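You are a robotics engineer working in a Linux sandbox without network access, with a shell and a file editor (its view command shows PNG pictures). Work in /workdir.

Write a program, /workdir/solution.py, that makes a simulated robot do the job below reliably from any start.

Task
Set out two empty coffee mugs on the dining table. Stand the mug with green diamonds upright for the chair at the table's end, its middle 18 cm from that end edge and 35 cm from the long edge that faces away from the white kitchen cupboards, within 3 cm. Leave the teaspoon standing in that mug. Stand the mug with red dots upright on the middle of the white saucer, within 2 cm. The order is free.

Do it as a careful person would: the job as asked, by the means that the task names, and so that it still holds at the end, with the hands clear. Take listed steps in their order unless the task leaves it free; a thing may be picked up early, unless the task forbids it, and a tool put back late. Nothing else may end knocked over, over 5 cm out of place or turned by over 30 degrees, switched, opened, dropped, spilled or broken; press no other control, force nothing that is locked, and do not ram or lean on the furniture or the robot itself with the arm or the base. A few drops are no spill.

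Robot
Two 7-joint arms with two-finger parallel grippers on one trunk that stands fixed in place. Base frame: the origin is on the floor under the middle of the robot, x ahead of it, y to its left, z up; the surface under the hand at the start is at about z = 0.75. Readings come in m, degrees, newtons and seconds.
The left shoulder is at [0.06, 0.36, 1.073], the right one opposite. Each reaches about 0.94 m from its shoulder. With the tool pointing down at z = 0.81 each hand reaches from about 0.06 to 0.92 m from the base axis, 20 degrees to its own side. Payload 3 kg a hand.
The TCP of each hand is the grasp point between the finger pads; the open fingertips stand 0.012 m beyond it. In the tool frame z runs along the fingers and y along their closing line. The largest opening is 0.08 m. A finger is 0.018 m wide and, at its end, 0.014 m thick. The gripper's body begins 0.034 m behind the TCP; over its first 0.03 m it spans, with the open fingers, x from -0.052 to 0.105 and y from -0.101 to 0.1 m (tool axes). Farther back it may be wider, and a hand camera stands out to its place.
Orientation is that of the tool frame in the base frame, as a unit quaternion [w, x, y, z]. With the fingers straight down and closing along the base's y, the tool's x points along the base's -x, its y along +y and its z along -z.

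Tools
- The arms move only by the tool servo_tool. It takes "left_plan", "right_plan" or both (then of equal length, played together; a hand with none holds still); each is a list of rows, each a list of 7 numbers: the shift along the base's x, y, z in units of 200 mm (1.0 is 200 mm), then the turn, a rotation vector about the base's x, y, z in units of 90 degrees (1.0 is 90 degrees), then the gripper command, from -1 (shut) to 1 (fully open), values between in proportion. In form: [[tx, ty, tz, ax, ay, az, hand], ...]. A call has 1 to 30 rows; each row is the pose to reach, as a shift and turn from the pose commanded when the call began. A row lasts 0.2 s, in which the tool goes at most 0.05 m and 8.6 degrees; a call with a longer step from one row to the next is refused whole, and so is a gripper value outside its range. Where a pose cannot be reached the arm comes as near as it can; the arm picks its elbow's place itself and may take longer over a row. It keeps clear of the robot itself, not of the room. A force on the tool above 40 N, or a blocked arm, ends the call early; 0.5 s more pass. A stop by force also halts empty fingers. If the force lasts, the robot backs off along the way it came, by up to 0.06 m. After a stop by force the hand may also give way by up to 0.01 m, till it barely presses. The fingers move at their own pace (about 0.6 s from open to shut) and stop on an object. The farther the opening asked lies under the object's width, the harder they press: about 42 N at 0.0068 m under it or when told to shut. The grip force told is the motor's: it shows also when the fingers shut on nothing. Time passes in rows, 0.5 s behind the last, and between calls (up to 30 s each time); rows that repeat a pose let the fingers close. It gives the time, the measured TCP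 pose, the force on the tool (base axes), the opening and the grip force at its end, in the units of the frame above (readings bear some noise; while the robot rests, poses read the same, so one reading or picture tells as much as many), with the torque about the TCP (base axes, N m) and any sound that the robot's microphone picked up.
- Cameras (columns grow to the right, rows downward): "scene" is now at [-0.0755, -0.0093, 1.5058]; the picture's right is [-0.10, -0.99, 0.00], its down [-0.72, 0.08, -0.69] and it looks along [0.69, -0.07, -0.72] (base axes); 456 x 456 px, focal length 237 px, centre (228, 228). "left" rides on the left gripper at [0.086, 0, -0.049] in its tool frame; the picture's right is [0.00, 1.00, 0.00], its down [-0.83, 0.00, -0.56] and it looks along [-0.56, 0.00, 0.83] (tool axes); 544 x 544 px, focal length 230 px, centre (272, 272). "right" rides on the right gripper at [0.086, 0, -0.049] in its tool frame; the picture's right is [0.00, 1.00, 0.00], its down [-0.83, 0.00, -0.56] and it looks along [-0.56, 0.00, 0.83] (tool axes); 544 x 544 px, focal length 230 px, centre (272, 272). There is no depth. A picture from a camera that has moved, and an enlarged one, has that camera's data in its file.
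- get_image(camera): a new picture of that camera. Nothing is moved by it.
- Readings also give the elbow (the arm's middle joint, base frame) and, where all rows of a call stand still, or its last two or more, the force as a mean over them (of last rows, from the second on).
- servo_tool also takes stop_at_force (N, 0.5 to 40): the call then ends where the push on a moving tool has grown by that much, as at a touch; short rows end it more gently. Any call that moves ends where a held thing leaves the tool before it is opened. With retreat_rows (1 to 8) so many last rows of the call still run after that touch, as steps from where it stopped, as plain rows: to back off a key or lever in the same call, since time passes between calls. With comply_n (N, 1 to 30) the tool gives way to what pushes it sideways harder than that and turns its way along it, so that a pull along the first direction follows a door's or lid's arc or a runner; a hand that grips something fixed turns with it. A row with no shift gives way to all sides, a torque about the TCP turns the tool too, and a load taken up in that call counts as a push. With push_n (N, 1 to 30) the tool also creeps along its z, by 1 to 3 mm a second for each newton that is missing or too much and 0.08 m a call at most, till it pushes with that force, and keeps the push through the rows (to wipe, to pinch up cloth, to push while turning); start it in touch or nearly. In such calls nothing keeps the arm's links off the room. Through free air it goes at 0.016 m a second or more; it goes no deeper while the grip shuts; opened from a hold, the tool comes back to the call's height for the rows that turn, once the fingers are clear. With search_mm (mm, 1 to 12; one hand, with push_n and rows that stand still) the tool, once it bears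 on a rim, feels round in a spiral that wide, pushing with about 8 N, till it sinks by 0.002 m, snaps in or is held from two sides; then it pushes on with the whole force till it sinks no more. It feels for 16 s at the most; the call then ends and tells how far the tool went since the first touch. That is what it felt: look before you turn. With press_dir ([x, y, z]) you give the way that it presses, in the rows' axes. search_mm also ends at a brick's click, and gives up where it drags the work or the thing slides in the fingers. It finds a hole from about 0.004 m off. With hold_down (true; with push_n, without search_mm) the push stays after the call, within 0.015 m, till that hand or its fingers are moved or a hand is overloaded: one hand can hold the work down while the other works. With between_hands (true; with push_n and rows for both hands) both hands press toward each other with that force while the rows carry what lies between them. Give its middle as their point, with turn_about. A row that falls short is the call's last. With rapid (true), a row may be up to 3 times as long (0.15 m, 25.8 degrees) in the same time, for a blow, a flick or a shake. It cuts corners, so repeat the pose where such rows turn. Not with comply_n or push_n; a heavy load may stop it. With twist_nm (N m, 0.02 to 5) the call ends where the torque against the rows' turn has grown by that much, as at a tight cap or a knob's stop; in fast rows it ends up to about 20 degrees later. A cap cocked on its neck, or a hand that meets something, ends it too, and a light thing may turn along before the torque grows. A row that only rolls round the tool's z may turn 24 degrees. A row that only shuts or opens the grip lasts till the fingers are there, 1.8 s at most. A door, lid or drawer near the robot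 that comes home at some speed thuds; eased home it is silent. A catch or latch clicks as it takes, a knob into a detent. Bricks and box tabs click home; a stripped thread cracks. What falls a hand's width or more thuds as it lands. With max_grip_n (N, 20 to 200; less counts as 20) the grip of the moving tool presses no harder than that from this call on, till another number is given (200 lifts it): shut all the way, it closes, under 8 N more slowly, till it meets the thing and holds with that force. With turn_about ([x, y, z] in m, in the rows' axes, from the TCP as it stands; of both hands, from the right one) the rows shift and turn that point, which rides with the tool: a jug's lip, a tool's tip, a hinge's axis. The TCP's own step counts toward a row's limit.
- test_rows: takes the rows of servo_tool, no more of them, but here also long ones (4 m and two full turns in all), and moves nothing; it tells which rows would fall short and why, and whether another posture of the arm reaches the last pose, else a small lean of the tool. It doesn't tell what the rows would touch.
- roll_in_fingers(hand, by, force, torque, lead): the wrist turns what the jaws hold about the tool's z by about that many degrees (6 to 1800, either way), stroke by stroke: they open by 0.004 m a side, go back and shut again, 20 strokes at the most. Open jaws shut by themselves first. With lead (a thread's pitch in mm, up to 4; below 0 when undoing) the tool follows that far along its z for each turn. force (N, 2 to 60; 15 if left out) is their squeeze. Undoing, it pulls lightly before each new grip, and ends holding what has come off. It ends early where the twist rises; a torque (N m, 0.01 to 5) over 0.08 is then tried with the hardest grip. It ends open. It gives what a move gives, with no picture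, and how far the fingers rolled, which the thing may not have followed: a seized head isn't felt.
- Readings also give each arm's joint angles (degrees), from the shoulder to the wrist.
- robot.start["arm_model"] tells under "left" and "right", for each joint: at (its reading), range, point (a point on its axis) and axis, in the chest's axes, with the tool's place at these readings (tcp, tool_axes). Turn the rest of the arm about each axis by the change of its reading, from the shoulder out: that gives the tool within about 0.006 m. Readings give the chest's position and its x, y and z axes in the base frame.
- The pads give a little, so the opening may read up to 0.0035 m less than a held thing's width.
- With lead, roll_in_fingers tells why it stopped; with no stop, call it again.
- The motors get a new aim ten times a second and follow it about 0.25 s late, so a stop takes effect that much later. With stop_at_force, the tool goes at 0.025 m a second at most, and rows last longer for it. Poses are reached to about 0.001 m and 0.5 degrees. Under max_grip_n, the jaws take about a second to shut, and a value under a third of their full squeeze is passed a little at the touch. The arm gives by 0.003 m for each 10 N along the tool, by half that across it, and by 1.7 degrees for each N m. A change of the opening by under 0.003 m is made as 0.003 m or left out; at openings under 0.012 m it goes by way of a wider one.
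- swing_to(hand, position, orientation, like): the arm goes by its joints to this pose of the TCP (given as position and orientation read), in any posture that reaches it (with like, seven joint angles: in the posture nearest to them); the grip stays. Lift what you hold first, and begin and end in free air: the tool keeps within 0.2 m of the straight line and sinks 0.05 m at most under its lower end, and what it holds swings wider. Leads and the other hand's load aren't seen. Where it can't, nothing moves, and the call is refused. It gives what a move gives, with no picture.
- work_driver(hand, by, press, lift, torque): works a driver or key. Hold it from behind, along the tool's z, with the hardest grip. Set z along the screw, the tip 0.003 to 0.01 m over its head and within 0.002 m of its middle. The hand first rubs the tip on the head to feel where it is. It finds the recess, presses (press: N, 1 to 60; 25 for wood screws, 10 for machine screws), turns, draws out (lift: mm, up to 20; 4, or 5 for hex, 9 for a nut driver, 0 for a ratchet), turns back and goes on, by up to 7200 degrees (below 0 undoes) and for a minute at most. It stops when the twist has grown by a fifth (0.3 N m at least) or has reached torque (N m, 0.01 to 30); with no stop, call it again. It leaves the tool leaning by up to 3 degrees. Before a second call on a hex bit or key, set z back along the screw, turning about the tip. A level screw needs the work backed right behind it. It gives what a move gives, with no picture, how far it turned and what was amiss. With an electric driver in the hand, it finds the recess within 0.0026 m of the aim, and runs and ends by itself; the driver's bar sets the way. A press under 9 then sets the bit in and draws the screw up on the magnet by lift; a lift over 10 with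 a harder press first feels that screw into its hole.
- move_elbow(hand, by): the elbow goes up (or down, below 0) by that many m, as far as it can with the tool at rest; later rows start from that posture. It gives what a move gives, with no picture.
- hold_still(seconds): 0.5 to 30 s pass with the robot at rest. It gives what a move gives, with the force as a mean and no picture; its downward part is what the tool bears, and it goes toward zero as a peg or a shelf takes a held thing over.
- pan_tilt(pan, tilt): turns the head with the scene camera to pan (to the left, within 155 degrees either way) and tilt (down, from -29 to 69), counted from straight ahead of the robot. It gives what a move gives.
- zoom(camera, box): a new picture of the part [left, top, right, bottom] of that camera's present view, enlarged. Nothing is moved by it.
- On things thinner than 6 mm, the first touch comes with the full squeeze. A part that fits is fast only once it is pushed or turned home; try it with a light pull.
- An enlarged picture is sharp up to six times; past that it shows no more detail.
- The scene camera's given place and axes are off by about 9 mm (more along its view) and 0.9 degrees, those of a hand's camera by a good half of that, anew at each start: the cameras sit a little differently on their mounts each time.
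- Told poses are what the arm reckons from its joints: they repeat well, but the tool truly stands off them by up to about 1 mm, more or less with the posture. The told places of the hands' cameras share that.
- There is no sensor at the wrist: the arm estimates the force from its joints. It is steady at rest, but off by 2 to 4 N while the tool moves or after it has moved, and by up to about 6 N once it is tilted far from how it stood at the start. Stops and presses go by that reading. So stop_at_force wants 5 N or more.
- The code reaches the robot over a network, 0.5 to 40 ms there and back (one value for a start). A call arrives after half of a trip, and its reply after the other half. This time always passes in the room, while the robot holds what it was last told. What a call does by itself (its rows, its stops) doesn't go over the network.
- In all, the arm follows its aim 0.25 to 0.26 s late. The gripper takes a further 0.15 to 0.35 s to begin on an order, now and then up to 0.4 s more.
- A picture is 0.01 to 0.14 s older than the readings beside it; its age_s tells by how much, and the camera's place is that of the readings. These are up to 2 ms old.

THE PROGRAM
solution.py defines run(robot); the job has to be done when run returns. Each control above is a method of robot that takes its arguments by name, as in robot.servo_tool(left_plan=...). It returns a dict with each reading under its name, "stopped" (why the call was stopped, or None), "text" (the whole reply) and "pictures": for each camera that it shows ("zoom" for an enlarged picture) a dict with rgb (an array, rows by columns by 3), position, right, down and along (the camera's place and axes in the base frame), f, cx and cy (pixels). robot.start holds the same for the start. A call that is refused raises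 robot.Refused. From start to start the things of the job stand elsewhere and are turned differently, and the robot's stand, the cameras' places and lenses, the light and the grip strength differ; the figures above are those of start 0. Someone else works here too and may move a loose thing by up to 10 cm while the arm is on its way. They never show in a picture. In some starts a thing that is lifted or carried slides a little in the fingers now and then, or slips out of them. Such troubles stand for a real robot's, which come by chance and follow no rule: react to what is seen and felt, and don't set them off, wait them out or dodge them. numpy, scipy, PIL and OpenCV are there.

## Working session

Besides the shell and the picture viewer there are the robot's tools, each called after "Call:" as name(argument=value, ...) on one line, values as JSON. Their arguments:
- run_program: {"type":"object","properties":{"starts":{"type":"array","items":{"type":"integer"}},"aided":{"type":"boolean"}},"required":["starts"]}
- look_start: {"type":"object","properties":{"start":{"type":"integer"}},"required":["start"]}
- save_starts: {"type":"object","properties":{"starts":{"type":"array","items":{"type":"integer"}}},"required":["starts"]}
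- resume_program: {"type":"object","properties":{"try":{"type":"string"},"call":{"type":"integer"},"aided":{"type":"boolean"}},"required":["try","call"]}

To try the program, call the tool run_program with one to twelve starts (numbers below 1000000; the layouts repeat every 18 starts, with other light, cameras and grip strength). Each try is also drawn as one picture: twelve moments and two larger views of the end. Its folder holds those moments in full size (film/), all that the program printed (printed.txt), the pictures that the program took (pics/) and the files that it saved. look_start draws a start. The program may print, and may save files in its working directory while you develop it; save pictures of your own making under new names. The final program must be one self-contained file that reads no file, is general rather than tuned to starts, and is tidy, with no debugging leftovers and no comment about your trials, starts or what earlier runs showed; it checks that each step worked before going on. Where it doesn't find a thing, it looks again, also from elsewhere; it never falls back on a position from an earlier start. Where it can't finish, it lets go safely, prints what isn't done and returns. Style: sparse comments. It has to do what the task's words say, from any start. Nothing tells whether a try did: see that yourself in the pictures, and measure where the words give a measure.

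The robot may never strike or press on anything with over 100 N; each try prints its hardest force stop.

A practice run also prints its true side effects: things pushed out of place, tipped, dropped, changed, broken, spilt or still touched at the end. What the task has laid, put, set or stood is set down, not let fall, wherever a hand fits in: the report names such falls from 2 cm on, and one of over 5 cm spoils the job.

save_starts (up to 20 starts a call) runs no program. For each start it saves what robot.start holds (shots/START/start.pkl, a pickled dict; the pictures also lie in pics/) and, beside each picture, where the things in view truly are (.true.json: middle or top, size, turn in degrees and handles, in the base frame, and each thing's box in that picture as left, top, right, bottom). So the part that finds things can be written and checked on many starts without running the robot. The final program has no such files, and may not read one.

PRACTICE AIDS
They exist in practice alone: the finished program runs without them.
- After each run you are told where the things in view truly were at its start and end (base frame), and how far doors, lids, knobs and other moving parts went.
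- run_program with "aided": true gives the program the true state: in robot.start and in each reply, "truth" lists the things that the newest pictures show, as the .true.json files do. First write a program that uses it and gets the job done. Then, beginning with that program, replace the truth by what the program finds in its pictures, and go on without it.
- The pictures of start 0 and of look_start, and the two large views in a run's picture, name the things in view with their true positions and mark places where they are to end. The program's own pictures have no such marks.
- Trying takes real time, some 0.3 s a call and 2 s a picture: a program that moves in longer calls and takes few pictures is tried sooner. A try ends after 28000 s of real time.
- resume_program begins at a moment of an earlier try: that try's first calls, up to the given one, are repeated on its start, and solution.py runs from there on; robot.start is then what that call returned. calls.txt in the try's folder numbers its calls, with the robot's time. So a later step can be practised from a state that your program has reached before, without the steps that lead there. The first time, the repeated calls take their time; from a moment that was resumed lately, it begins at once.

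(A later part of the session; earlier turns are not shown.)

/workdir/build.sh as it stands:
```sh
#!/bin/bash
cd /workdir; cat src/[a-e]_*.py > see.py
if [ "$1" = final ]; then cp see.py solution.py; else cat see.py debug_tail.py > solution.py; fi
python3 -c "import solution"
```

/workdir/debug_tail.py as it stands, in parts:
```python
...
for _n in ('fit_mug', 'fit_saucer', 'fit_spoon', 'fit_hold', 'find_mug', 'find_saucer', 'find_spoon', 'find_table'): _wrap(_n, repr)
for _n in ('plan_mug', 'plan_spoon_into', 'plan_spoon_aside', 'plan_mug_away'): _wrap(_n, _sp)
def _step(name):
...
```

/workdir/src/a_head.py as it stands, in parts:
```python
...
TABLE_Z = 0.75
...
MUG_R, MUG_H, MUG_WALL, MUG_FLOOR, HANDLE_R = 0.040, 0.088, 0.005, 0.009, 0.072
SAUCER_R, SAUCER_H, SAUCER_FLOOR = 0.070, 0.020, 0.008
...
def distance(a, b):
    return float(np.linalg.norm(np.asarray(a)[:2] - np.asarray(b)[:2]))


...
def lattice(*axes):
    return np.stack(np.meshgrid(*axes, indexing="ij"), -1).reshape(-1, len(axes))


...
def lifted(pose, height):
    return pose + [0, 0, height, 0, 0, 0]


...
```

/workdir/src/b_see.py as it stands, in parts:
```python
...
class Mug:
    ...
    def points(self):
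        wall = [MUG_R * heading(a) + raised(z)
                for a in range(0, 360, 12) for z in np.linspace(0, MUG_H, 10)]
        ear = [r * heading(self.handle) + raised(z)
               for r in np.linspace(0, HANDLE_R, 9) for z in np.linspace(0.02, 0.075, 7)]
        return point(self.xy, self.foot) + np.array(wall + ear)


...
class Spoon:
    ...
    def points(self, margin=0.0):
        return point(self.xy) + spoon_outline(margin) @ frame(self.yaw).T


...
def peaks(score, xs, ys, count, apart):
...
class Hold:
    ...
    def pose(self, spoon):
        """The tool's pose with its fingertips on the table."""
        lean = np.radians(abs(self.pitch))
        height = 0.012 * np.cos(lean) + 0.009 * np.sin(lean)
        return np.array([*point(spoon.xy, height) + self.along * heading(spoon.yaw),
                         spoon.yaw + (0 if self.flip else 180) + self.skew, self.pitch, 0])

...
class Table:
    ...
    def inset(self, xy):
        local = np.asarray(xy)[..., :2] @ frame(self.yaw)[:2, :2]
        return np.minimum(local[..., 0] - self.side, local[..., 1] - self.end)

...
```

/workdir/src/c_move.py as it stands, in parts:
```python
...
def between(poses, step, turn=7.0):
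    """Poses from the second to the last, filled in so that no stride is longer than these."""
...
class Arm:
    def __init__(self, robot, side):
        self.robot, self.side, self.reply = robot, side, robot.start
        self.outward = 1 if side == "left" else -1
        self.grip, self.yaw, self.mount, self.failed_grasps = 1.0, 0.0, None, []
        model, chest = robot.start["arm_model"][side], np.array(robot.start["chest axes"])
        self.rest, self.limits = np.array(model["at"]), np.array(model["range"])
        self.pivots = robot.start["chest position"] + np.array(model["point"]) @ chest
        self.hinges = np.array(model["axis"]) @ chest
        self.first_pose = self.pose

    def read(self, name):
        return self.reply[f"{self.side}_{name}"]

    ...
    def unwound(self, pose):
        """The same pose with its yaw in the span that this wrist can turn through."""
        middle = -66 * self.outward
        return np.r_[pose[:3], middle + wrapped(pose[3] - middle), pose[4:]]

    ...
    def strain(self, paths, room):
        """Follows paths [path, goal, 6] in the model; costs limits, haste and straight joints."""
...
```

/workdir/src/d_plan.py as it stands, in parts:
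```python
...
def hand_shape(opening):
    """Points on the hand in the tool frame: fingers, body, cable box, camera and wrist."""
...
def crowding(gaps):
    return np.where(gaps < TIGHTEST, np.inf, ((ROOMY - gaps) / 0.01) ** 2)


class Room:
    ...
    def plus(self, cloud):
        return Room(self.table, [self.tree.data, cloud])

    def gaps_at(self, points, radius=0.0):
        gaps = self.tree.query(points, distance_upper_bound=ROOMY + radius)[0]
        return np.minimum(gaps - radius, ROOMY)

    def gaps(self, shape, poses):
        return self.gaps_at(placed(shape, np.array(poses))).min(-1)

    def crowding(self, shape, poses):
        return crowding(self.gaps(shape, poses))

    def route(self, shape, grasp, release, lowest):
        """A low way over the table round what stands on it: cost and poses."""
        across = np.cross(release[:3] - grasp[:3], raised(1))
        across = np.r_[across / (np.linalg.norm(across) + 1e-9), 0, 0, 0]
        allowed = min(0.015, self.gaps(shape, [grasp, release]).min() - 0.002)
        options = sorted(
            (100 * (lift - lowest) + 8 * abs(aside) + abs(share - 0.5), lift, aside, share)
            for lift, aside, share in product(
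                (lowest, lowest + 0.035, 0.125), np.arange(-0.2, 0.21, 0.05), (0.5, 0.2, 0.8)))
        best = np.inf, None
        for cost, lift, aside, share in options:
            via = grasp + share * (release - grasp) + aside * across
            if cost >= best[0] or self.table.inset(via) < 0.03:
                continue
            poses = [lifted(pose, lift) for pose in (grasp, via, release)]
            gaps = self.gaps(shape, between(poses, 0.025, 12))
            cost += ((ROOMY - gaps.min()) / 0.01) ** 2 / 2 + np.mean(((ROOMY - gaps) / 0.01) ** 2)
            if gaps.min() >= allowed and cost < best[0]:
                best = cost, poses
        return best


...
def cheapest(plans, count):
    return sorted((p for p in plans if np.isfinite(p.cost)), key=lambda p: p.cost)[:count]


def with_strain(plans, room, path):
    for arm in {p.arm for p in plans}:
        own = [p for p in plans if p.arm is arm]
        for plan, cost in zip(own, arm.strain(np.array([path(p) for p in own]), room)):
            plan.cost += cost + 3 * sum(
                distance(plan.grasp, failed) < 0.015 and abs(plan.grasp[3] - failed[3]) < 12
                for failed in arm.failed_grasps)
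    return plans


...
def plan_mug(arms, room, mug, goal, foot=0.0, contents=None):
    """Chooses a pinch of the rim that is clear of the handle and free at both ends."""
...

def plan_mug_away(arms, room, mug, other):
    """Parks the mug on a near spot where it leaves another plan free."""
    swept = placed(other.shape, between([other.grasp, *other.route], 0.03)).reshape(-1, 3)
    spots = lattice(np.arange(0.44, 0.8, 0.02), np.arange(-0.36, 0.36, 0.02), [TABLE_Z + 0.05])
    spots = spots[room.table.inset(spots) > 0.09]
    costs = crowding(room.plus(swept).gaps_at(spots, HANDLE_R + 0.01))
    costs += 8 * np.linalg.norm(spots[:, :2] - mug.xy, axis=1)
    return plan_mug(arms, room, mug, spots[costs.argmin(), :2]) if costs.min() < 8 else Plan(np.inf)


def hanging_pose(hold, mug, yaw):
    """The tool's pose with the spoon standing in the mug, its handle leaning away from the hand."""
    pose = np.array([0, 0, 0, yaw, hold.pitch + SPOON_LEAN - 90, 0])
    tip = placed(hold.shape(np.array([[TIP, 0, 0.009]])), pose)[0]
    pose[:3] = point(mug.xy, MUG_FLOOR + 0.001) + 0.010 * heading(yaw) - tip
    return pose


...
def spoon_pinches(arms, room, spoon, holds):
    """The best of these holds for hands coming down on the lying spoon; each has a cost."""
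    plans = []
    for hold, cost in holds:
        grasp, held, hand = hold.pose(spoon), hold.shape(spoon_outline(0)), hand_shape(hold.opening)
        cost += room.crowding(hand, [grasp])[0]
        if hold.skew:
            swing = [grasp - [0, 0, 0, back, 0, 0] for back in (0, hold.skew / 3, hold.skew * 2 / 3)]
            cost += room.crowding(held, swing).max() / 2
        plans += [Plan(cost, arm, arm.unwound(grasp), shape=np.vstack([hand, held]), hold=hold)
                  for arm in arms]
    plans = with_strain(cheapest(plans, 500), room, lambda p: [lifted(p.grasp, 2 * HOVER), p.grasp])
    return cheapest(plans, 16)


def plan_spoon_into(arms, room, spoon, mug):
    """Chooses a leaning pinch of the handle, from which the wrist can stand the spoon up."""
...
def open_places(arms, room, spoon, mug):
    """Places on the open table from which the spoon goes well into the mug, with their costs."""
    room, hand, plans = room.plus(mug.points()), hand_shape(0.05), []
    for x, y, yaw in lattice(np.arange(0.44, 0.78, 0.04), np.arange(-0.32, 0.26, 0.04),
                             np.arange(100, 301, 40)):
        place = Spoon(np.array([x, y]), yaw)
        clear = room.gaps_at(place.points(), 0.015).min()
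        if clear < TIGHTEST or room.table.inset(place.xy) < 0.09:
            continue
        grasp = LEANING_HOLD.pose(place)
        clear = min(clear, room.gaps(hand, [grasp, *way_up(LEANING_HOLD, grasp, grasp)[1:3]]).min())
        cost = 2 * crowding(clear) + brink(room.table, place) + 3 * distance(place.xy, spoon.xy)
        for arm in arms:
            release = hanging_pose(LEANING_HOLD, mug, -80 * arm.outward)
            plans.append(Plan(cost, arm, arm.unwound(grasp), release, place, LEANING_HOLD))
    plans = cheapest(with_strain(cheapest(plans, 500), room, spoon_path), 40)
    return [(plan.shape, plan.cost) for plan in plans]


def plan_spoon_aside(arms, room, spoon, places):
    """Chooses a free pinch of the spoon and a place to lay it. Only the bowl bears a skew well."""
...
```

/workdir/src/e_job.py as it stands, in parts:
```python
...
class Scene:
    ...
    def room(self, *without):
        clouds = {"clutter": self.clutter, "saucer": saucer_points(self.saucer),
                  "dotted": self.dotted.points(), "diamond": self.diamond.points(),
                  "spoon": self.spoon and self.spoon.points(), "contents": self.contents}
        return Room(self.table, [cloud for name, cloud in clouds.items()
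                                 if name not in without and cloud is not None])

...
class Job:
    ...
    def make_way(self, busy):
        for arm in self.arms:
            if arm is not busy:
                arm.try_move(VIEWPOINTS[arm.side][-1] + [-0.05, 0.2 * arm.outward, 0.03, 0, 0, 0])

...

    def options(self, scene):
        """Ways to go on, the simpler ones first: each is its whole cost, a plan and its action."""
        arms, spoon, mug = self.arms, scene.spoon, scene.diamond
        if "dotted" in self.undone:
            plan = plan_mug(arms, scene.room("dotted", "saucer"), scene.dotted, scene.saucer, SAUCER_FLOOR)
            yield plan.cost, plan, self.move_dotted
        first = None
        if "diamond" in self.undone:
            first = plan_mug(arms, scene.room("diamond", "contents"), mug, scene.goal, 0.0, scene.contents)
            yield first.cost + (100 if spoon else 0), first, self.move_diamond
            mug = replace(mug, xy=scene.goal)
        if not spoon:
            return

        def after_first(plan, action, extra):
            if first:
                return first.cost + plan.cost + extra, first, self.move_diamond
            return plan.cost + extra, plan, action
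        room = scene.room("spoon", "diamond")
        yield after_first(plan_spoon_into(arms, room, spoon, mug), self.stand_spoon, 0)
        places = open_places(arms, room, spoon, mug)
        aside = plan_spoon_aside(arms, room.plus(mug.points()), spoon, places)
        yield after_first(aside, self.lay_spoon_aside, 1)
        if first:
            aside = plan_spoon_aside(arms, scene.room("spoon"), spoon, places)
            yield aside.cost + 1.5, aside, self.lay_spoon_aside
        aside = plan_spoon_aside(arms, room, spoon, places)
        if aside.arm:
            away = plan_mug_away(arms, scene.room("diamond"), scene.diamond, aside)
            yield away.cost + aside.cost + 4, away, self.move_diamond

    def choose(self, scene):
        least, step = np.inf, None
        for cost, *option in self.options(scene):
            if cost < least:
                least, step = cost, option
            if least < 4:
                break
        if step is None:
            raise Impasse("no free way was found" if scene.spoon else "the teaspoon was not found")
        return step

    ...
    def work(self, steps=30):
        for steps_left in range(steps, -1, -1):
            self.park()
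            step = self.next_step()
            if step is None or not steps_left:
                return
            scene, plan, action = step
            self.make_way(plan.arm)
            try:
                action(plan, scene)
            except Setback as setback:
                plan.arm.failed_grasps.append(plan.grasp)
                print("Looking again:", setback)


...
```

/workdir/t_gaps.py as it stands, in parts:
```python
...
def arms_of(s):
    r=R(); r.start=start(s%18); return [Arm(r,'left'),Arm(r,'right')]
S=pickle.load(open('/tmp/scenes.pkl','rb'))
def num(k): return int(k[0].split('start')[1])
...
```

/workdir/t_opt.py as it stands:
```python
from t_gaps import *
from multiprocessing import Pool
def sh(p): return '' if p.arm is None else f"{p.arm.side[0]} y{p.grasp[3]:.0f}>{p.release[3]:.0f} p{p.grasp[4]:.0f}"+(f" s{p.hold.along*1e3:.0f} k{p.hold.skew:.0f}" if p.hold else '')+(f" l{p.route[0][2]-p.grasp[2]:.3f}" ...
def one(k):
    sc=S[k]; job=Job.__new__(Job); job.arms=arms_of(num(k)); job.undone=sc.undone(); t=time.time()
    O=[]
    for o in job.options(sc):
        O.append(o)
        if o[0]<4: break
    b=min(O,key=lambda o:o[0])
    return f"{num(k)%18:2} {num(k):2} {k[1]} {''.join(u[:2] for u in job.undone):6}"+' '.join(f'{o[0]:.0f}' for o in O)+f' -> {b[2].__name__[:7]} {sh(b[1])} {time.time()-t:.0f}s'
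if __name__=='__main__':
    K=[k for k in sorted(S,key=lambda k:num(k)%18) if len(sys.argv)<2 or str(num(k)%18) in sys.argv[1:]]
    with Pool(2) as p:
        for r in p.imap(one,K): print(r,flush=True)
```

```bash
sleep 420; cat /tmp/opt.txt
```

```text
 0  0 2 disp  100 inf 33 24 21 -> move_di r y0>0 p0 l0.125 to[0.54 0.26] 22s
 0  0 3 sp    inf 35 16 -> move_di r y116>116 p0 l0.070 to[0.62 0.18] 13s
 0 18 1 disp  100 inf 33 23 20 -> move_di r y0>0 p0 l0.125 to[0.54 0.26] 22s
 0 18 2 sp    inf inf 15 -> move_di r y16>16 p-15 l0.035 to[0.67 0.19] 9s
 0 18 1 disp  100 inf 33 23 21 -> move_di r y0>0 p0 l0.125 to[0.54 0.26] 22s
 0 18 2 sp    inf inf 16 -> move_di r y16>16 p-15 l0.035 to[0.67 0.19] 8s
 0 36 1 disp  100 inf 34 24 21 -> move_di r y0>0 p0 l0.125 to[0.54 0.26] 20s
 0 36 2 disp  100 inf 33 25 15 -> move_di r y0>0 p0 l0.035 to[0.49 0.26] 19s
 0 72 1 disp  100 inf 51 29 28 -> move_di r y-20>-20 p0 l0.125 to[0.52 0.19] 26s
 0 72 2 disp  100 inf 33 inf 15 -> move_di r y108>108 p0 l0.070 to[0.62 0.19] 16s
 1  1 1 dodisp0 -> move_do l y24>24 p0 l0.035 to[ 0.53 -0.04] 1s
 1  1 2 dodisp0 -> move_do l y4>4 p0 l0.035 to[ 0.51 -0.04] 1s
 2  2 1 disp  100 26 3 -> move_di r y0>0 p0 l0.035 to[ 0.75 -0.13] 5s
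 2  2 2 sp    26 8 12 -> lay_spo r y136>80 p0 s-25 k0 l0.018 to[ 0.64 -0.06] 6s
 3  3 1 disp  100 inf 26 24 10 -> move_di l y0>0 p0 l0.035 to[0.66 0.16] 17s
 3  3 2 sp    inf 26 10 -> move_di r y16>16 p0 l0.035 to[0.67 0.09] 11s
 3 21 1 disp  100 inf 26 23 10 -> move_di r y0>0 p0 l0.035 to[0.66 0.14] 21s
 3 21 2 sp    inf 26 10 -> move_di r y-4>-4 p0 l0.035 to[0.66 0.14] 14s
 3 39 1 disp  100 inf inf inf 11 -> move_di l y0>0 p0 l0.035 to[0.66 0.16] 7s
 3 39 2 sp    inf inf 12 -> move_di r y16>16 p0 l0.035 to[0.67 0.09] 5s
 4  4 1 disp  100 inf 10 21 14 -> move_di r y0>0 p0 l0.035 to[ 0.75 -0.26] 19s
 4  4 2 sp    inf 12 13 -> lay_spo l y-145>-240 p30 s47 k-60 l0.053 to[ 0.58 -0.28] 16s
 4 58 2 disp  100 inf 9 12 12 -> move_di r y0>0 p0 l0.035 to[ 0.75 -0.26] 18s
 4 58 3 sp    inf 12 12 -> lay_spo l y34>-60 p-22 s47 k-60 l0.018 to[ 0.54 -0.28] 12s
 5  5 1 disp  100 1 -> move_di r y0>0 p0 l0.035 to[ 0.7  -0.18] 2s
 5  5 2 sp    0 -> stand_s r y104>100 p30 s-27 k0 to[ 0.7  -0.19] 1s
 6  6 1 disp  100 inf 3 -> move_di r y0>0 p0 l0.035 to[ 0.69 -0.14] 7s
 6  6 2 sp    inf 3 -> lay_spo l y-66>-60 p0 s-40 k0 l0.018 to[0.58 0.07] 3s
 7  7 1 disp  100 inf 4 4 -> lay_spo r y60>120 p-12 s47 k-30 l0.018 to[ 0.7 -0.2] 5s
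 7  7 2 disp  102 inf 7 5 11 -> lay_spo l y-59>-60 p-12 s47 k30 l0.018 to[ 0.7  -0.12] 11s
 8  8 1 disp  100 10 3 -> move_di r y0>0 p0 l0.035 to[ 0.7  -0.26] 4s
 8  8 2 sp    10 3 -> lay_spo r y66>-60 p0 s47 k-15 l0.018 to[ 0.58 -0.16] 3s
 9  9 2 disp  104 inf inf inf 25 -> move_di l y-20>-20 p0 l0.035 to[0.73 0.27] 20s
 9  9 3 sp    inf inf inf -> stand_s  7s
 9 27 1 disp  100 inf inf inf 19 -> move_di l y-20>-20 p0 l0.035 to[0.71 0.29] 12s
 9 27 2 sp    inf 31 inf -> lay_spo r y56>-60 p-22 s3 k-20 l0.018 to[ 0.68 -0.16] 9s
 9 27 1 disp  100 inf inf inf 19 -> move_di l y-20>-20 p0 l0.035 to[0.71 0.29] 10s
 9 27 2 sp    inf 33 inf -> lay_spo r y-105>80 p30 s-12 k0 l0.125 to[ 0.6  -0.23] 9s
 9 45 2 disp  100 inf inf inf 20 -> move_di l y-20>-20 p0 l0.035 to[0.73 0.27] 11s
 9 45 3 sp    inf inf inf -> stand_s  5s
 9 63 1 disp  104 inf inf inf 26 -> move_di l y-20>-20 p0 l0.035 to[0.73 0.27] 18s
 9 63 2 sp    inf inf inf -> stand_s  5s
 9 81 1 disp  100 inf inf inf 19 -> move_di l y-20>-20 p0 l0.035 to[0.71 0.29] 8s
 9 81 2 sp    inf inf inf -> stand_s  5s
10 10 1 disp  100 inf 5 6 6 -> move_di r y0>0 p0 l0.035 to[ 0.8  -0.23] 8s
10 10 2 sp    inf 5 7 -> lay_spo r y152>120 p30 s47 k60 l0.018 to[ 0.66 -0.24] 6s
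11 11 1 disp  100 inf 6 11 12 -> move_di r y0>0 p0 l0.035 to[ 0.75 -0.25] 17s
11 11 2 sp    inf 6 9 -> lay_spo r y-15>80 p0 s47 k-15 l0.018 to[ 0.55 -0.29] 8s
12 12 1 disp  100 inf 9 9 12 -> move_di r y0>0 p0 l0.035 to[ 0.8  -0.18] 13s
12 12 2 sp    inf 8 11 -> lay_spo l y-97>-240 p-12 s47 k-15 l0.018 to[ 0.66 -0.04] 8s
13 13 1 disp  100 inf 15 15 18 -> move_di r y0>0 p0 l0.035 to[ 0.7  -0.21] 11s
13 13 2 sp    inf 12 15 -> lay_spo l y86>100 p30 s-25 k0 l0.018 to[0.6  0.22] 6s
13 31 1 disp  100 inf 13 14 16 -> move_di r y0>0 p0 l0.035 to[ 0.7  -0.21] 8s
13 31 2 sp    inf 13 16 -> lay_spo l y86>100 p30 s-25 k0 l0.018 to[0.6  0.22] 5s
13 31 1 disp  100 inf 14 14 17 -> move_di r y0>0 p0 l0.035 to[ 0.7  -0.21] 9s
13 31 2 sp    inf 14 17 -> lay_spo l y86>100 p30 s-25 k0 l0.018 to[0.6  0.22] 9s
13 49 1 disp  100 inf 14 14 17 -> move_di r y0>0 p0 l0.035 to[ 0.7  -0.21] 11s
13 49 2 disp  100 inf 14 15 17 -> move_di r y8>8 p0 l0.035 to[ 0.7  -0.14] 10s
14 14 1 disp  100 inf 2 -> move_di r y0>0 p0 l0.035 to[ 0.75 -0.18] 4s
14 14 2 dosp  0 -> move_do l y0>0 p0 l0.035 to[ 0.48 -0.14] 1s
15 15 2 disp  100 inf 3 -> move_di r y0>0 p0 l0.035 to[ 0.8  -0.31] 4s
15 15 3 sp    inf 3 -> lay_spo r y8>120 p0 s47 k15 l0.018 to[ 0.66 -0.24] 4s
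16 16 2 disp  100 inf 4 9 7 -> move_di r y0>0 p0 l0.035 to[ 0.75 -0.23] 11s
16 16 3 sp    inf 5 8 -> lay_spo l y28>-60 p-22 s47 k-45 l0.018 to[ 0.62 -0.24] 6s
17 17 1 disp  100 inf 2 -> move_di r y0>0 p0 l0.035 to[ 0.75 -0.18] 5s
17 17 2 sp    inf 2 -> lay_spo l y34>-60 p0 s47 k-15 l0.018 to[ 0.66 -0.08] 3s
```

```bash
cd /workdir && python3 - <<'E'
def sub(path, a, b):
    s=open(path).read(); assert s.count(a)==1, (path,a,s.count(a)); open(path,'w').write(s.replace(a,b))
def cut(path, a, b, new):
    s=open(path).read(); i=s.index(a); j=s.index(b,i) if b else len(s); open(path,'w').write(s[:i]+new+s[j:])
B,C,D,J='src/b_see.py','src/c_move.py','src/d_plan.py','src/e_job.py'
cut(D,'def plan_mug_away','def hanging_pose','''def parking_spots(room, mug, spoon):
    """A few free spots near the mug but well away from the spoon."""
    xs, ys = np.arange(0.44, 0.86, 0.02), np.arange(-0.4, 0.4, 0.02)
    spots = lattice(xs, ys, [TABLE_Z + 0.05])
    to_mug, to_spoon = (np.linalg.norm(spots[:, :2] - thing.xy, axis=1) for thing in (mug, spoon))
    merit = 8 - crowding(room.gaps_at(spots, HANDLE_R)) - 8 * to_mug - 40 * np.maximum(0.3 - to_spoon, 0)
    merit[room.table.inset(spots) < 0.09] = 0
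    return [xy for _, xy in peaks(merit.reshape(len(xs), -1), xs, ys, 3, 0.09)]


''')
sub(D,'(100 * (lift - lowest)','(200 * max(lift - 0.04, 0) + 50 * (lift - lowest)')
sub(D,'+ 8 * abs(aside) + abs(share - 0.5), lift, aside, share)','+ 8 * abs(aside) + abs(share - 0.5),\n             lift, aside, share)')
sub(D,'(lowest, lowest + 0.035, 0.125)','(lowest, lowest + 0.025, 0.125)')
sub(D,'''    plans = cheapest(with_strain(cheapest(plans, 500), room, spoon_path), 40)
    return [(plan.shape, plan.cost) for plan in plans]
''','''    costs = {}
    for plan in cheapest(with_strain(cheapest(plans, 700), room, spoon_path), 200):
        costs.setdefault(id(plan.shape), (plan.shape, plan.cost))
    return list(costs.values())
''')
sub(D,'''    plans = []
    for pinch, (place, cost) in product(spoon_pinches(arms, room, spoon, holds), places):
        release = pinch.arm.unwound(replace(pinch.hold, skew=0.0).pose(place))
        cost += room.crowding(pinch.shape, [release])[0] + abs(pinch.grasp[3] - release[3]) / 120
        plans.append(replace(pinch, cost=pinch.cost + cost, release=release))
''','''    plans = []
    for pinch, (place, cost) in product(spoon_pinches(arms, room, spoon, holds), places):
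        release = pinch.arm.unwound(replace(pinch.hold, skew=0.0).pose(place))
        cost += room.crowding(pinch.shape, [release])[0] + abs(pinch.grasp[3] - release[3]) / 120
        plans.append(replace(pinch, cost=pinch.cost + cost, release=release))
''')
cut(J,'''        aside = plan_spoon_aside(arms, room, spoon, places)
        if aside.arm''','    def choose','''        for spot in parking_spots(scene.room("diamond"), scene.diamond, spoon):
            away = plan_mug(arms, scene.room("diamond"), scene.diamond, spot)
            aside = plan_spoon_aside(arms, room.plus(replace(mug, xy=spot).points()), spoon, places)
            yield away.cost + aside.cost + 4, away, self.move_diamond

''')
sub('debug_tail.py',", 'plan_mug_away')",")")
E
./build.sh && cat > /tmp/t3.py <<'E'
import sys; sys.path.insert(0,'/workdir')
from t_opt import *
def brk(p,room,places):
    if p.arm is None: return 'inf'
    g=room.gaps(hand_shape(p.hold.opening),[p.grasp,p.release])*1e3; rt=room.gaps(p.shape,between(p.route,0.02)).min()*1e3
    return f"{p.cost:.0f} {sh(p)} gaps {g.round()} rt {rt:.0f} {room.route(p.shape,p.grasp,p.release,.018)[0]:.0f} st {p.arm.strain(np.array([[lifted(p.grasp,.2),p.grasp,p.release]]),room)[0]:.0f}"
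def one(k):
    sc=S[k]; arms=arms_of(num(k)); room=sc.room('spoon','diamond'); mug=replace(sc.diamond,xy=sc.goal); t=time.time()
    pl=open_places(arms,room,sc.spoon,mug); o=f"{k} places {len(pl)} {pl[0][0].xy} {pl[0][0].yaw} {pl[0][1]:.1f} {pl[-1][1]:.1f}"
    for n,m in [('now',sc.diamond),('goal',mug)]+[(str(s),replace(mug,xy=s)) for s in parking_spots(sc.room('diamond'),sc.diamond,sc.spoon)]:
        r=room.plus(m.points()); o+=f"\n   {n} {plan_mug(arms,sc.room('diamond'),sc.diamond,m.xy).cost:.0f} "+brk(plan_spoon_aside(arms,r,sc.spoon,pl),r,pl)
    return o+f' {time.time()-t:.0f}s'
K=[('015_start18',1),('015_start45',2),('015_start63',2),('015_start31',1),('015_start39',1),('015_start58',2)]
with Pool(2) as p:
    for r in p.imap(one,K): print(r)
E
python3 /tmp/t3.py
```

```text
('015_start18', 1) places 49 [ 0.56 -0.2 ] 300.0 3.0 31.4
   now 0 34 r y74>120 p-12 s47 k-30 l0.125 to[ 0.54 -0.28] gaps [29. 14.] rt 35 22 st 0
   goal 0 32 r y64>120 p-22 s-12 k-40 l0.018 to[ 0.55 -0.19] gaps [ 9. 35.] rt 10 7 st 0
   [ 0.52 -0.22] 0 26 r y-91>-60 p15 s47 k-15 l0.043 to[ 0.62 -0.24] gaps [21.  8.] rt 15 5 st 1
   [ 0.5  -0.12] 0 16 r y164>120 p30 s47 k60 l0.018 to[ 0.66 -0.24] gaps [21. 17.] rt 23 2 st 0
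   [ 0.62 -0.24] 0 23 r y164>120 p30 s47 k60 l0.043 to[ 0.54 -0.2 ] gaps [21. 10.] rt 19 5 st 0 27s
('015_start45', 2) places 31 [ 0.68 -0.16] 300.0 0.8 31.2
   now 0 inf
   goal 0 inf
   [ 0.56 -0.16] 0 39 r y76>180 p-22 s-40 k0 l0.018 to[ 0.68 -0.04] gaps [16. 19.] rt 20 2 st 0
   [ 0.64 -0.24] 0 20 r y76>-60 p-22 s-40 k0 l0.018 to[ 0.66 -0.13] gaps [16. 35.] rt 15 6 st 5
   [0.66 0.26] 2 13 r y-104>120 p30 s-40 k0 l0.018 to[ 0.54 -0.21] gaps [24. 35.] rt 28 1 st 2 13s
('015_start63', 2) places 32 [ 0.68 -0.16] 300.0 0.8 29.5
   now 0 inf
   goal 0 inf
   [ 0.64 -0.24] 0 18 r y76>-60 p-22 s-40 k0 l0.018 to[ 0.66 -0.13] gaps [16. 33.] rt 15 5 st 5
   [ 0.56 -0.18] 0 37 r y76>180 p-22 s-40 k0 l0.018 to[ 0.68 -0.04] gaps [16. 21.] rt 20 2 st 0
   [ 0.84 -0.26] 0 14 r y-104>120 p30 s-40 k0 l0.018 to[ 0.54 -0.21] gaps [27. 35.] rt 20 1 st 2 13s
('015_start31', 1) places 50 [ 0.56 -0.16] 300.0 2.0 30.7
   now 0 13 l y86>100 p30 s-25 k0 l0.018 to[0.6  0.22] gaps [13. 33.] rt 26 0 st 0
   goal 0 13 l y86>100 p30 s-25 k0 l0.018 to[0.6  0.22] gaps [13. 33.] rt 26 0 st 0
   [ 0.54 -0.16] 0 13 l y86>100 p30 s-25 k0 l0.018 to[0.6  0.22] gaps [13. 33.] rt 26 0 st 0
   [ 0.64 -0.2 ] 0 13 l y86>100 p30 s-25 k0 l0.018 to[0.6  0.22] gaps [13. 33.] rt 26 0 st 0
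   [ 0.46 -0.1 ] 0 13 l y86>100 p30 s-25 k0 l0.018 to[0.6  0.22] gaps [13. 33.] rt 26 0 st 0 12s
('015_start39', 1) places 48 [ 0.6  -0.16] 300.0 0.7 25.3
   now 0 inf
   goal 0 inf
   [ 0.5  -0.22] 0 12 r y-101>80 p30 s-40 k0 l0.018 to[ 0.65 -0.12] gaps [22. 35.] rt 19 3 st 1
   [ 0.56 -0.3 ] 0 9 r y-101>120 p30 s-40 k0 l0.018 to[ 0.58 -0.13] gaps [22. 28.] rt 18 3 st 0
   [ 0.5  -0.12] 0 15 r y-101>80 p30 s-40 k0 l0.018 to[ 0.65 -0.08] gaps [22. 33.] rt 16 3 st 3 18s
('015_start58', 2) places 30 [ 0.6  -0.24] 300.0 1.6 24.0
   now 0 10 r y34>-60 p-12 s47 k-60 l0.018 to[ 0.66 -0.28] gaps [21. 22.] rt 23 2 st 0
   goal 0 8 l y34>-60 p-22 s47 k-60 l0.043 to[ 0.58 -0.28] gaps [32. 35.] rt 33 2 st 2
   [ 0.5  -0.24] 0 8 r y34>-60 p-12 s47 k-60 l0.018 to[ 0.66 -0.28] gaps [21. 25.] rt 33 0 st 0
   [ 0.58 -0.3 ] 0 14 r y34>-100 p-12 s47 k-60 l0.018 to[ 0.67 -0.21] gaps [21. 35.] rt 31 0 st 2
   [ 0.5  -0.14] 0 8 r y34>-60 p-12 s47 k-60 l0.018 to[ 0.66 -0.28] gaps [21. 35.] rt 25 1 st 0 19s
```

```bash
cd /workdir && python3 - <<'E'
def sub(path, a, b):
    s=open(path).read(); assert s.count(a)==1, (path,a,s.count(a)); open(path,'w').write(s.replace(a,b))
def cut(path, a, b, new):
    s=open(path).read(); i=s.index(a); j=s.index(b,i) if b else len(s); open(path,'w').write(s[:i]+new+s[j:])
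B,C,D,J='src/b_see.py','src/c_move.py','src/d_plan.py','src/e_job.py'
cut(J,'    def options(self, scene):','    def choose','''    def options(self, scene):
        """Ways to go on, the simpler ones first: each is its whole cost, a plan and its action."""
        if "dotted" in self.undone:
            room = scene.room("dotted", "saucer")
            plan = plan_mug(self.arms, room, scene.dotted, scene.saucer, SAUCER_FLOOR)
            yield plan.cost, plan, self.move_dotted
        placing = None
        if "diamond" in self.undone:
            room = scene.room("diamond", "contents")
            placing = plan_mug(self.arms, room, scene.diamond, scene.goal, contents=scene.contents)
            yield placing.cost + (100 if scene.spoon else 0), placing, self.move_diamond
        if scene.spoon:
            yield from self.spoon_options(scene, placing)

    def spoon_options(self, scene, placing):
        """The spoon goes in as it lies or is laid aside first, for which the mug may have to yield."""
        arms, spoon, mug, room = self.arms, scene.spoon, scene.diamond, scene.room("spoon", "diamond")
        final = replace(mug, xy=scene.goal) if placing else mug

        def after_placing(extra, plan, action):
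            if placing:
                return placing.cost + plan.cost + extra, placing, self.move_diamond
            return plan.cost + extra, plan, action

        def aside(mug_at):
            return plan_spoon_aside(arms, room.plus(replace(mug, xy=mug_at).points()), spoon, places)
        yield after_placing(0, plan_spoon_into(arms, room, spoon, final), self.stand_spoon)
        places, left_to_do = open_places(arms, room, spoon, final), 0
        yield after_placing(1, aside(final.xy), self.lay_spoon_aside)
        if placing:
            left_to_do = min(placing.cost, plan_mug(arms, room, mug, scene.goal).cost, 50)
            plan = aside(mug.xy)
            yield plan.cost + left_to_do + 1.5, plan, self.lay_spoon_aside
        for spot in parking_spots(scene.room("diamond"), mug, spoon):
            plan = plan_mug(arms, scene.room("diamond"), mug, spot)
            yield plan.cost + aside(spot).cost + left_to_do + 5, plan, self.move_diamond

''')
sub(J,'''            self.make_way(plan.arm)
            try:
                action(plan, scene)
            except Setback as setback:
                plan.arm.failed_grasps.append(plan.grasp)
''','''            self.make_way(plan.arm)
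            plan.arm.tried.append(plan.grasp)
            try:
                action(plan, scene)
            except Setback as setback:
''')
sub(J,'if least < 4:','if least < 5:')
sub(C,'self.failed_grasps','self.tried')
sub(D,'''                distance(plan.grasp, failed) < 0.015 and abs(plan.grasp[3] - failed[3]) < 12
                for failed in arm.failed_grasps)''','''                distance(plan.grasp, tried) < 0.015 and abs(plan.grasp[3] - tried[3]) < 12
                for tried in arm.tried)''')
sub(D,'plan.cost += cost + 3 * sum(','plan.cost += cost + 2 * sum(')
E
./build.sh && echo ok
```

```text
ok
```

Call:
run_program(starts=[36,45,63,72,58,49,39,81], aided=true)

```text
start 36: the program ran to its end; ended at 575 s after 285 calls; force stops 1, the hardest at 40 N; side effects: none; picture: runs/018_start36/film.png
truly, at the start (base frame, m): diamond mug middle [0.584, -0.192, 0.794], turned 0.0 degrees; east half dining table top top [0.96, 0.35, 0.75], turned -90.0 degrees; teaspoon middle [0.753, -0.03, 0.757], turned -77.0 degrees; dotted mug middle [0.67, 0.207, 0.794], turned 90.0 degrees; saucer middle [0.579, 0.038, 0.761], turned -63.0 degrees; kitchen scale tare button middle [0.814, 0.145, 0.769], slid to -0.0 (shut 0.0, open 0.002)
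truly, at the end (base frame, m): diamond mug middle [0.763, -0.167, 0.794], turned 5.0 degrees; east half dining table top top [0.96, 0.35, 0.75], turned -90.0 degrees; teaspoon middle [0.731, -0.145, 0.822], turned -64.0 degrees; dotted mug middle [0.582, 0.047, 0.802], turned 82.0 degrees; saucer middle [0.579, 0.038, 0.761], turned -63.0 degrees; drinking glass middle [0.75, 0.5, 0.795], turned -90.0 degrees
truly, parts that move: kitchen scale tare button slides from 0 (shut) to 2 (open) mm: -0 at the start, -0 to -0 on the way, -0 at the end; candle lighter igniter slides from 0 (shut) to 3 (open) mm: -0 at the start, -0 to -0 on the way, -0 at the end; candle lighter gas slider slides from 0 (shut) to 12 (open) mm: 0 at the start, 0 to 0 on the way, 0 at the end; soda maker head slides from 0 (shut) to 52 (open) mm: 0.2 at the start, 0.2 to 0.2 on the way, 0.2 at the end; soda maker gas button slides from 0 (shut) to 8 (open) mm: -0 at the start, -0 to -0 on the way, -0 at the end
dotte 0l; diamo 0l; lay_s 10r; diamo 0r; lay_s 4l; Looking again: the thing has moved
stand 3r; Looking again: stopped in row 5 (right hand): the held thing left the tool; the commanded pose is now the measured one
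lay_s 3l; Looking again: stopped in row 3 (left hand): the held thing left the tool; the commanded pose is now the measured one
lay_s 3l; stand 2r; Done.

start 45: the program ran to its end; ended at 1937 s after 917 calls; force stops 0; side effects: none; picture: runs/018_start45/film.png
truly, at the start (base frame, m): diamond mug middle [0.695, -0.079, 0.794], turned 0.0 degrees; east half dining table top top [1.01, 0.35, 0.75], turned -90.0 degrees; teaspoon middle [0.819, 0.002, 0.757], turned 77.0 degrees; dotted mug middle [0.754, 0.323, 0.794], turned 90.0 degrees; saucer middle [0.622, 0.091, 0.761], turned -28.0 degrees; kitchen scale tare button middle [0.864, 0.145, 0.769], slid to -0.0 (shut 0.0, open 0.002); drinking glass middle [0.8, 0.5, 0.795], turned -90.0 degrees
truly, at the end (base frame, m): diamond mug middle [0.675, 0.262, 0.794], turned 8.0 degrees; east half dining table top top [1.01, 0.35, 0.75], turned -90.0 degrees; teaspoon middle [0.593, -0.154, 0.757], turned -53.0 degrees; dotted mug middle [0.622, 0.1, 0.802], turned 84.0 degrees; saucer middle [0.622, 0.091, 0.761], turned -28.0 degrees
truly, parts that move: kitchen scale tare button slides from 0 (shut) to 2 (open) mm: -0 at the start, -0 to -0 on the way, -0 at the end; candle lighter igniter slides from 0 (shut) to 3 (open) mm: -0 at the start, -0 to -0 on the way, -0 at the end; candle lighter gas slider slides from 0 (shut) to 12 (open) mm: 0 at the start, 0 to 0 on the way, 0 at the end; soda maker head slides from 0 (shut) to 52 (open) mm: 0.2 at the start, 0.2 to 0.2 on the way, 0.2 at the end; soda maker gas button slides from 0 (shut) to 8 (open) mm: -0 at the start, -0 to -0 on the way, -0 at the end
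dotte 0l; diamo 2l; lay_s 12r; Looking again: the right hand fell short of its goal
lay_s 13r; lay_s 0r; lay_s 0r; lay_s 0r; lay_s 0r; lay_s 1r; lay_s 0r; Looking again: the thing has moved
lay_s 1r; Looking again: the thing has moved
lay_s 1r; lay_s 0r; lay_s 0r; lay_s 1r; lay_s 1r; lay_s 1r; lay_s 1r; lay_s 1r; lay_s 1r; lay_s 0r; lay_s 1r; lay_s 1r; lay_s 1r; lay_s 2r; lay_s 1r; lay_s 1r; lay_s 1r; lay_s 2r; lay_s 2r; Not done: the diamond mug at its place; the teaspoon in the diamond mug

start 63: the program ran to its end; ended at 422 s after 201 calls; force stops 0; side effects: none; picture: runs/018_start63/film.png
truly, at the start (base frame, m): diamond mug middle [0.695, -0.079, 0.794], turned 0.0 degrees; east half dining table top top [1.01, 0.35, 0.75], turned -90.0 degrees; teaspoon middle [0.819, 0.002, 0.757], turned 77.0 degrees; dotted mug middle [0.754, 0.323, 0.794], turned 90.0 degrees; saucer middle [0.622, 0.091, 0.761], turned -28.0 degrees; kitchen scale tare button middle [0.864, 0.145, 0.769], slid to -0.0 (shut 0.0, open 0.002); drinking glass middle [0.8, 0.5, 0.795], turned -90.0 degrees
truly, at the end (base frame, m): diamond mug middle [0.816, -0.167, 0.794], turned 4.0 degrees; east half dining table top top [1.01, 0.35, 0.75], turned -90.0 degrees; teaspoon middle [0.803, -0.138, 0.823], turned -96.0 degrees; dotted mug middle [0.624, 0.101, 0.802], turned 83.0 degrees; saucer middle [0.622, 0.091, 0.761], turned -28.0 degrees
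truly, parts that move: kitchen scale tare button slides from 0 (shut) to 2 (open) mm: -0 at the start, -0 to -0 on the way, -0 at the end; candle lighter igniter slides from 0 (shut) to 3 (open) mm: -0 at the start, -0 to -0 on the way, -0 at the end; candle lighter gas slider slides from 0 (shut) to 12 (open) mm: 0 at the start, 0 to 0 on the way, 0 at the end; soda maker head slides from 0 (shut) to 52 (open) mm: 0.2 at the start, 0.2 to 0.2 on the way, 0.2 at the end; soda maker gas button slides from 0 (shut) to 8 (open) mm: -0 at the start, -0 to -0 on the way, -0 at the end
dotte 0l; diamo 1r; diamo 0r; lay_s 17r; diamo 0r; stand 3r; Done.

start 72: the program ran to its end; ended at 416 s after 201 calls; force stops 0; side effects: none; picture: runs/018_start72/film.png
truly, at the start (base frame, m): diamond mug middle [0.584, -0.192, 0.794], turned 0.0 degrees; east half dining table top top [0.96, 0.35, 0.75], turned -90.0 degrees; teaspoon middle [0.753, -0.03, 0.757], turned -77.0 degrees; dotted mug middle [0.67, 0.207, 0.794], turned 90.0 degrees; saucer middle [0.579, 0.038, 0.761], turned -63.0 degrees; kitchen scale tare button middle [0.814, 0.145, 0.769], slid to -0.0 (shut 0.0, open 0.002); drinking glass middle [0.85, 0.02, 0.795], turned -90.0 degrees
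truly, at the end (base frame, m): diamond mug middle [0.762, -0.169, 0.794], turned 6.0 degrees; east half dining table top top [0.96, 0.35, 0.75], turned -90.0 degrees; teaspoon middle [0.741, -0.141, 0.824], turned -85.0 degrees; dotted mug middle [0.583, 0.049, 0.802], turned 82.0 degrees; saucer middle [0.579, 0.038, 0.761], turned -63.0 degrees; drinking glass middle [0.75, 0.5, 0.795], turned -90.0 degrees
truly, parts that move: kitchen scale tare button slides from 0 (shut) to 2 (open) mm: -0 at the start, -0 to -0 on the way, -0 at the end; soda maker head slides from 0 (shut) to 52 (open) mm: 0.2 at the start, 0.2 to 0.2 on the way, 0.2 at the end; candle lighter igniter slides from 0 (shut) to 3 (open) mm: -0 at the start, -0 to -0 on the way, -0 at the end; candle lighter gas slider slides from 0 (shut) to 12 (open) mm: 0 at the start, 0 to 0 on the way, 0 at the end; soda maker gas button slides from 0 (shut) to 8 (open) mm: -0 at the start, -0 to -0 on the way, -0 at the end
dotte 0l; diamo 9l; Looking again: the left hand fell short of its goal
diamo 0l; lay_s 10r; diamo 0r; stand 3r; Done.

start 58: the program ran to its end; ended at 340 s after 174 calls; force stops 0; side effects: none; picture: runs/018_start58/film.png
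truly, at the start (base frame, m): diamond mug middle [0.544, -0.145, 0.794], turned 0.0 degrees; east half dining table top top [0.96, 0.3, 0.75], turned -90.0 degrees; teaspoon middle [0.745, -0.056, 0.757], turned 96.0 degrees; dotted mug middle [0.738, 0.131, 0.794], turned 90.0 degrees; saucer middle [0.535, 0.027, 0.761], turned 14.0 degrees; kitchen scale tare button middle [0.814, 0.095, 0.769], slid to -0.0 (shut 0.0, open 0.002); drinking glass middle [0.75, 0.45, 0.795], turned -90.0 degrees; kitchen scale middle [0.9, 0.15, 0.759], turned -90.0 degrees; drinking glass middle [0.85, -0.03, 0.795], turned -90.0 degrees
truly, at the end (base frame, m): diamond mug middle [0.764, -0.221, 0.794], turned 5.0 degrees; east half dining table top top [0.96, 0.3, 0.75], turned -90.0 degrees; teaspoon middle [0.731, -0.199, 0.822], turned -75.0 degrees; dotted mug middle [0.537, 0.034, 0.802], turned 82.0 degrees; saucer middle [0.535, 0.027, 0.761], turned 14.0 degrees; drinking glass middle [0.75, 0.45, 0.795], turned -90.0 degrees
truly, parts that move: kitchen scale tare button slides from 0 (shut) to 2 (open) mm: -0 at the start, -0 to -0 on the way, -0 at the end; candle lighter gas slider slides from 0 (shut) to 12 (open) mm: 0 at the start, 0 to 0 on the way, 0 at the end; candle lighter igniter slides from 0 (shut) to 3 (open) mm: -0 at the start, -0 to -0 on the way, -0 at the end; soda maker head slides from 0 (shut) to 52 (open) mm: 0.2 at the start, 0.2 to 0.2 on the way, 0.2 at the end
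dotte 1l; diamo 0r; lay_s 9l; stand 2r; Looking again: the spoon is not where it was seen
stand 5r; Done.

start 49: the program ran to its end; ended at 591 s after 288 calls; force stops 0; side effects: none; picture: runs/018_start49/film.png
truly, at the start (base frame, m): diamond mug middle [0.574, -0.126, 0.794], turned 0.0 degrees; east half dining table top top [0.91, 0.35, 0.75], turned -90.0 degrees; teaspoon middle [0.7, 0.103, 0.757], turned 87.0 degrees; dotted mug middle [0.631, 0.262, 0.794], turned 90.0 degrees; saucer middle [0.481, 0.064, 0.761], turned -170.0 degrees; cardamom bun middle [0.889, -0.177, 0.775]; drinking glass middle [0.7, 0.5, 0.795], turned -90.0 degrees
truly, at the end (base frame, m): diamond mug middle [0.715, -0.171, 0.794], turned 10.0 degrees; east half dining table top top [0.91, 0.35, 0.75], turned -90.0 degrees; teaspoon middle [0.684, -0.148, 0.823], turned -54.0 degrees; dotted mug middle [0.487, 0.072, 0.802], turned 82.0 degrees; saucer middle [0.481, 0.064, 0.761], turned -170.0 degrees; drinking glass middle [0.7, 0.5, 0.795], turned -90.0 degrees
truly, parts that move: candle lighter igniter slides from 0 (shut) to 3 (open) mm: -0 at the start, -0 to -0 on the way, -0 at the end; candle lighter gas slider slides from 0 (shut) to 12 (open) mm: 0 at the start, 0 to 0 on the way, 0 at the end; kitchen scale tare button slides from 0 (shut) to 2 (open) mm: -0 at the start, -0 to -0 on the way, -0 at the end; soda maker head slides from 0 (shut) to 52 (open) mm: 0.2 at the start, 0.2 to 0.2 on the way, 0.2 at the end; soda maker gas button slides from 0 (shut) to 8 (open) mm: -0 at the start, -0 to -0 on the way, -0 at the end
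dotte 0l; diamo 0r; lay_s 12l; stand 4l; Looking again: stopped in row 14 (left hand): the held thing left the tool; the commanded pose is now the measured one
diamo 1r; lay_s 4l; Looking again: stopped in row 1 (left hand): the held thing left the tool; the commanded pose is now the measured one
lay_s 4l; diamo 0r; stand 1r; Done.

start 39: the program ran to its end; ended at 349 s after 174 calls; force stops 0; side effects: none; picture: runs/018_start39/film.png
truly, at the start (base frame, m): diamond mug middle [0.663, -0.161, 0.794], turned 0.0 degrees; east half dining table top top [0.96, 0.3, 0.75], turned -90.0 degrees; teaspoon middle [0.77, -0.077, 0.757], turned 80.0 degrees; dotted mug middle [0.703, 0.086, 0.794], turned 90.0 degrees; saucer middle [0.483, 0.064, 0.761], turned 140.0 degrees; kitchen scale tare button middle [0.814, 0.095, 0.769], slid to -0.0 (shut 0.0, open 0.002); drinking glass middle [0.85, -0.03, 0.795], turned -90.0 degrees
truly, at the end (base frame, m): diamond mug middle [0.762, -0.224, 0.794], turned -18.0 degrees; east half dining table top top [0.96, 0.3, 0.75], turned -90.0 degrees; dotted mug middle [0.489, 0.071, 0.802], turned 82.0 degrees; saucer middle [0.483, 0.064, 0.761], turned 140.0 degrees; drinking glass middle [0.75, 0.45, 0.795], turned -90.0 degrees
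truly, parts that move: kitchen scale tare button slides from 0 (shut) to 2 (open) mm: -0 at the start, -0 to -0 on the way, -0 at the end; candle lighter gas slider slides from 0 (shut) to 12 (open) mm: 0 at the start, 0 to 0 on the way, 0 at the end; soda maker head slides from 0 (shut) to 52 (open) mm: 0.2 at the start, 0.2 to 0.2 on the way, 0.2 at the end; soda maker gas button slides from 0 (shut) to 8 (open) mm: -0 at the start, -0 to -0 on the way, -0 at the end
dotte 0l; diamo 0r; lay_s 9r; diamo 0r; stand 0r; Done.

start 81: the program ran to its end; ended at 375 s after 201 calls; force stops 0; side effects: none; picture: runs/018_start81/film.png
truly, at the start (base frame, m): diamond mug middle [0.695, -0.079, 0.794], turned 0.0 degrees; east half dining table top top [1.01, 0.35, 0.75], turned -90.0 degrees; teaspoon middle [0.819, 0.002, 0.757], turned 77.0 degrees; dotted mug middle [0.754, 0.323, 0.794], turned 90.0 degrees; saucer middle [0.622, 0.091, 0.761], turned -28.0 degrees
truly, at the end (base frame, m): diamond mug middle [0.815, -0.17, 0.794], turned -8.0 degrees; east half dining table top top [1.01, 0.35, 0.75], turned -90.0 degrees; teaspoon middle [0.793, -0.138, 0.823], turned -79.0 degrees; dotted mug middle [0.625, 0.101, 0.802], turned 82.0 degrees; saucer middle [0.622, 0.091, 0.761], turned -28.0 degrees
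truly, parts that move: candle lighter igniter slides from 0 (shut) to 3 (open) mm: -0 at the start, -0 to -0 on the way, -0 at the end; candle lighter gas slider slides from 0 (shut) to 12 (open) mm: 0 at the start, 0 to 0 on the way, 0 at the end; kitchen scale tare button slides from 0 (shut) to 2 (open) mm: -0 at the start, -0 to -0 on the way, -0 at the end; soda maker head slides from 0 (shut) to 52 (open) mm: 0.2 at the start, 0.2 to 0.2 on the way, 0.2 at the end
dotte 0l; diamo 0r; diamo 0r; lay_s 14r; diamo 0r; stand 2r; Done.
```

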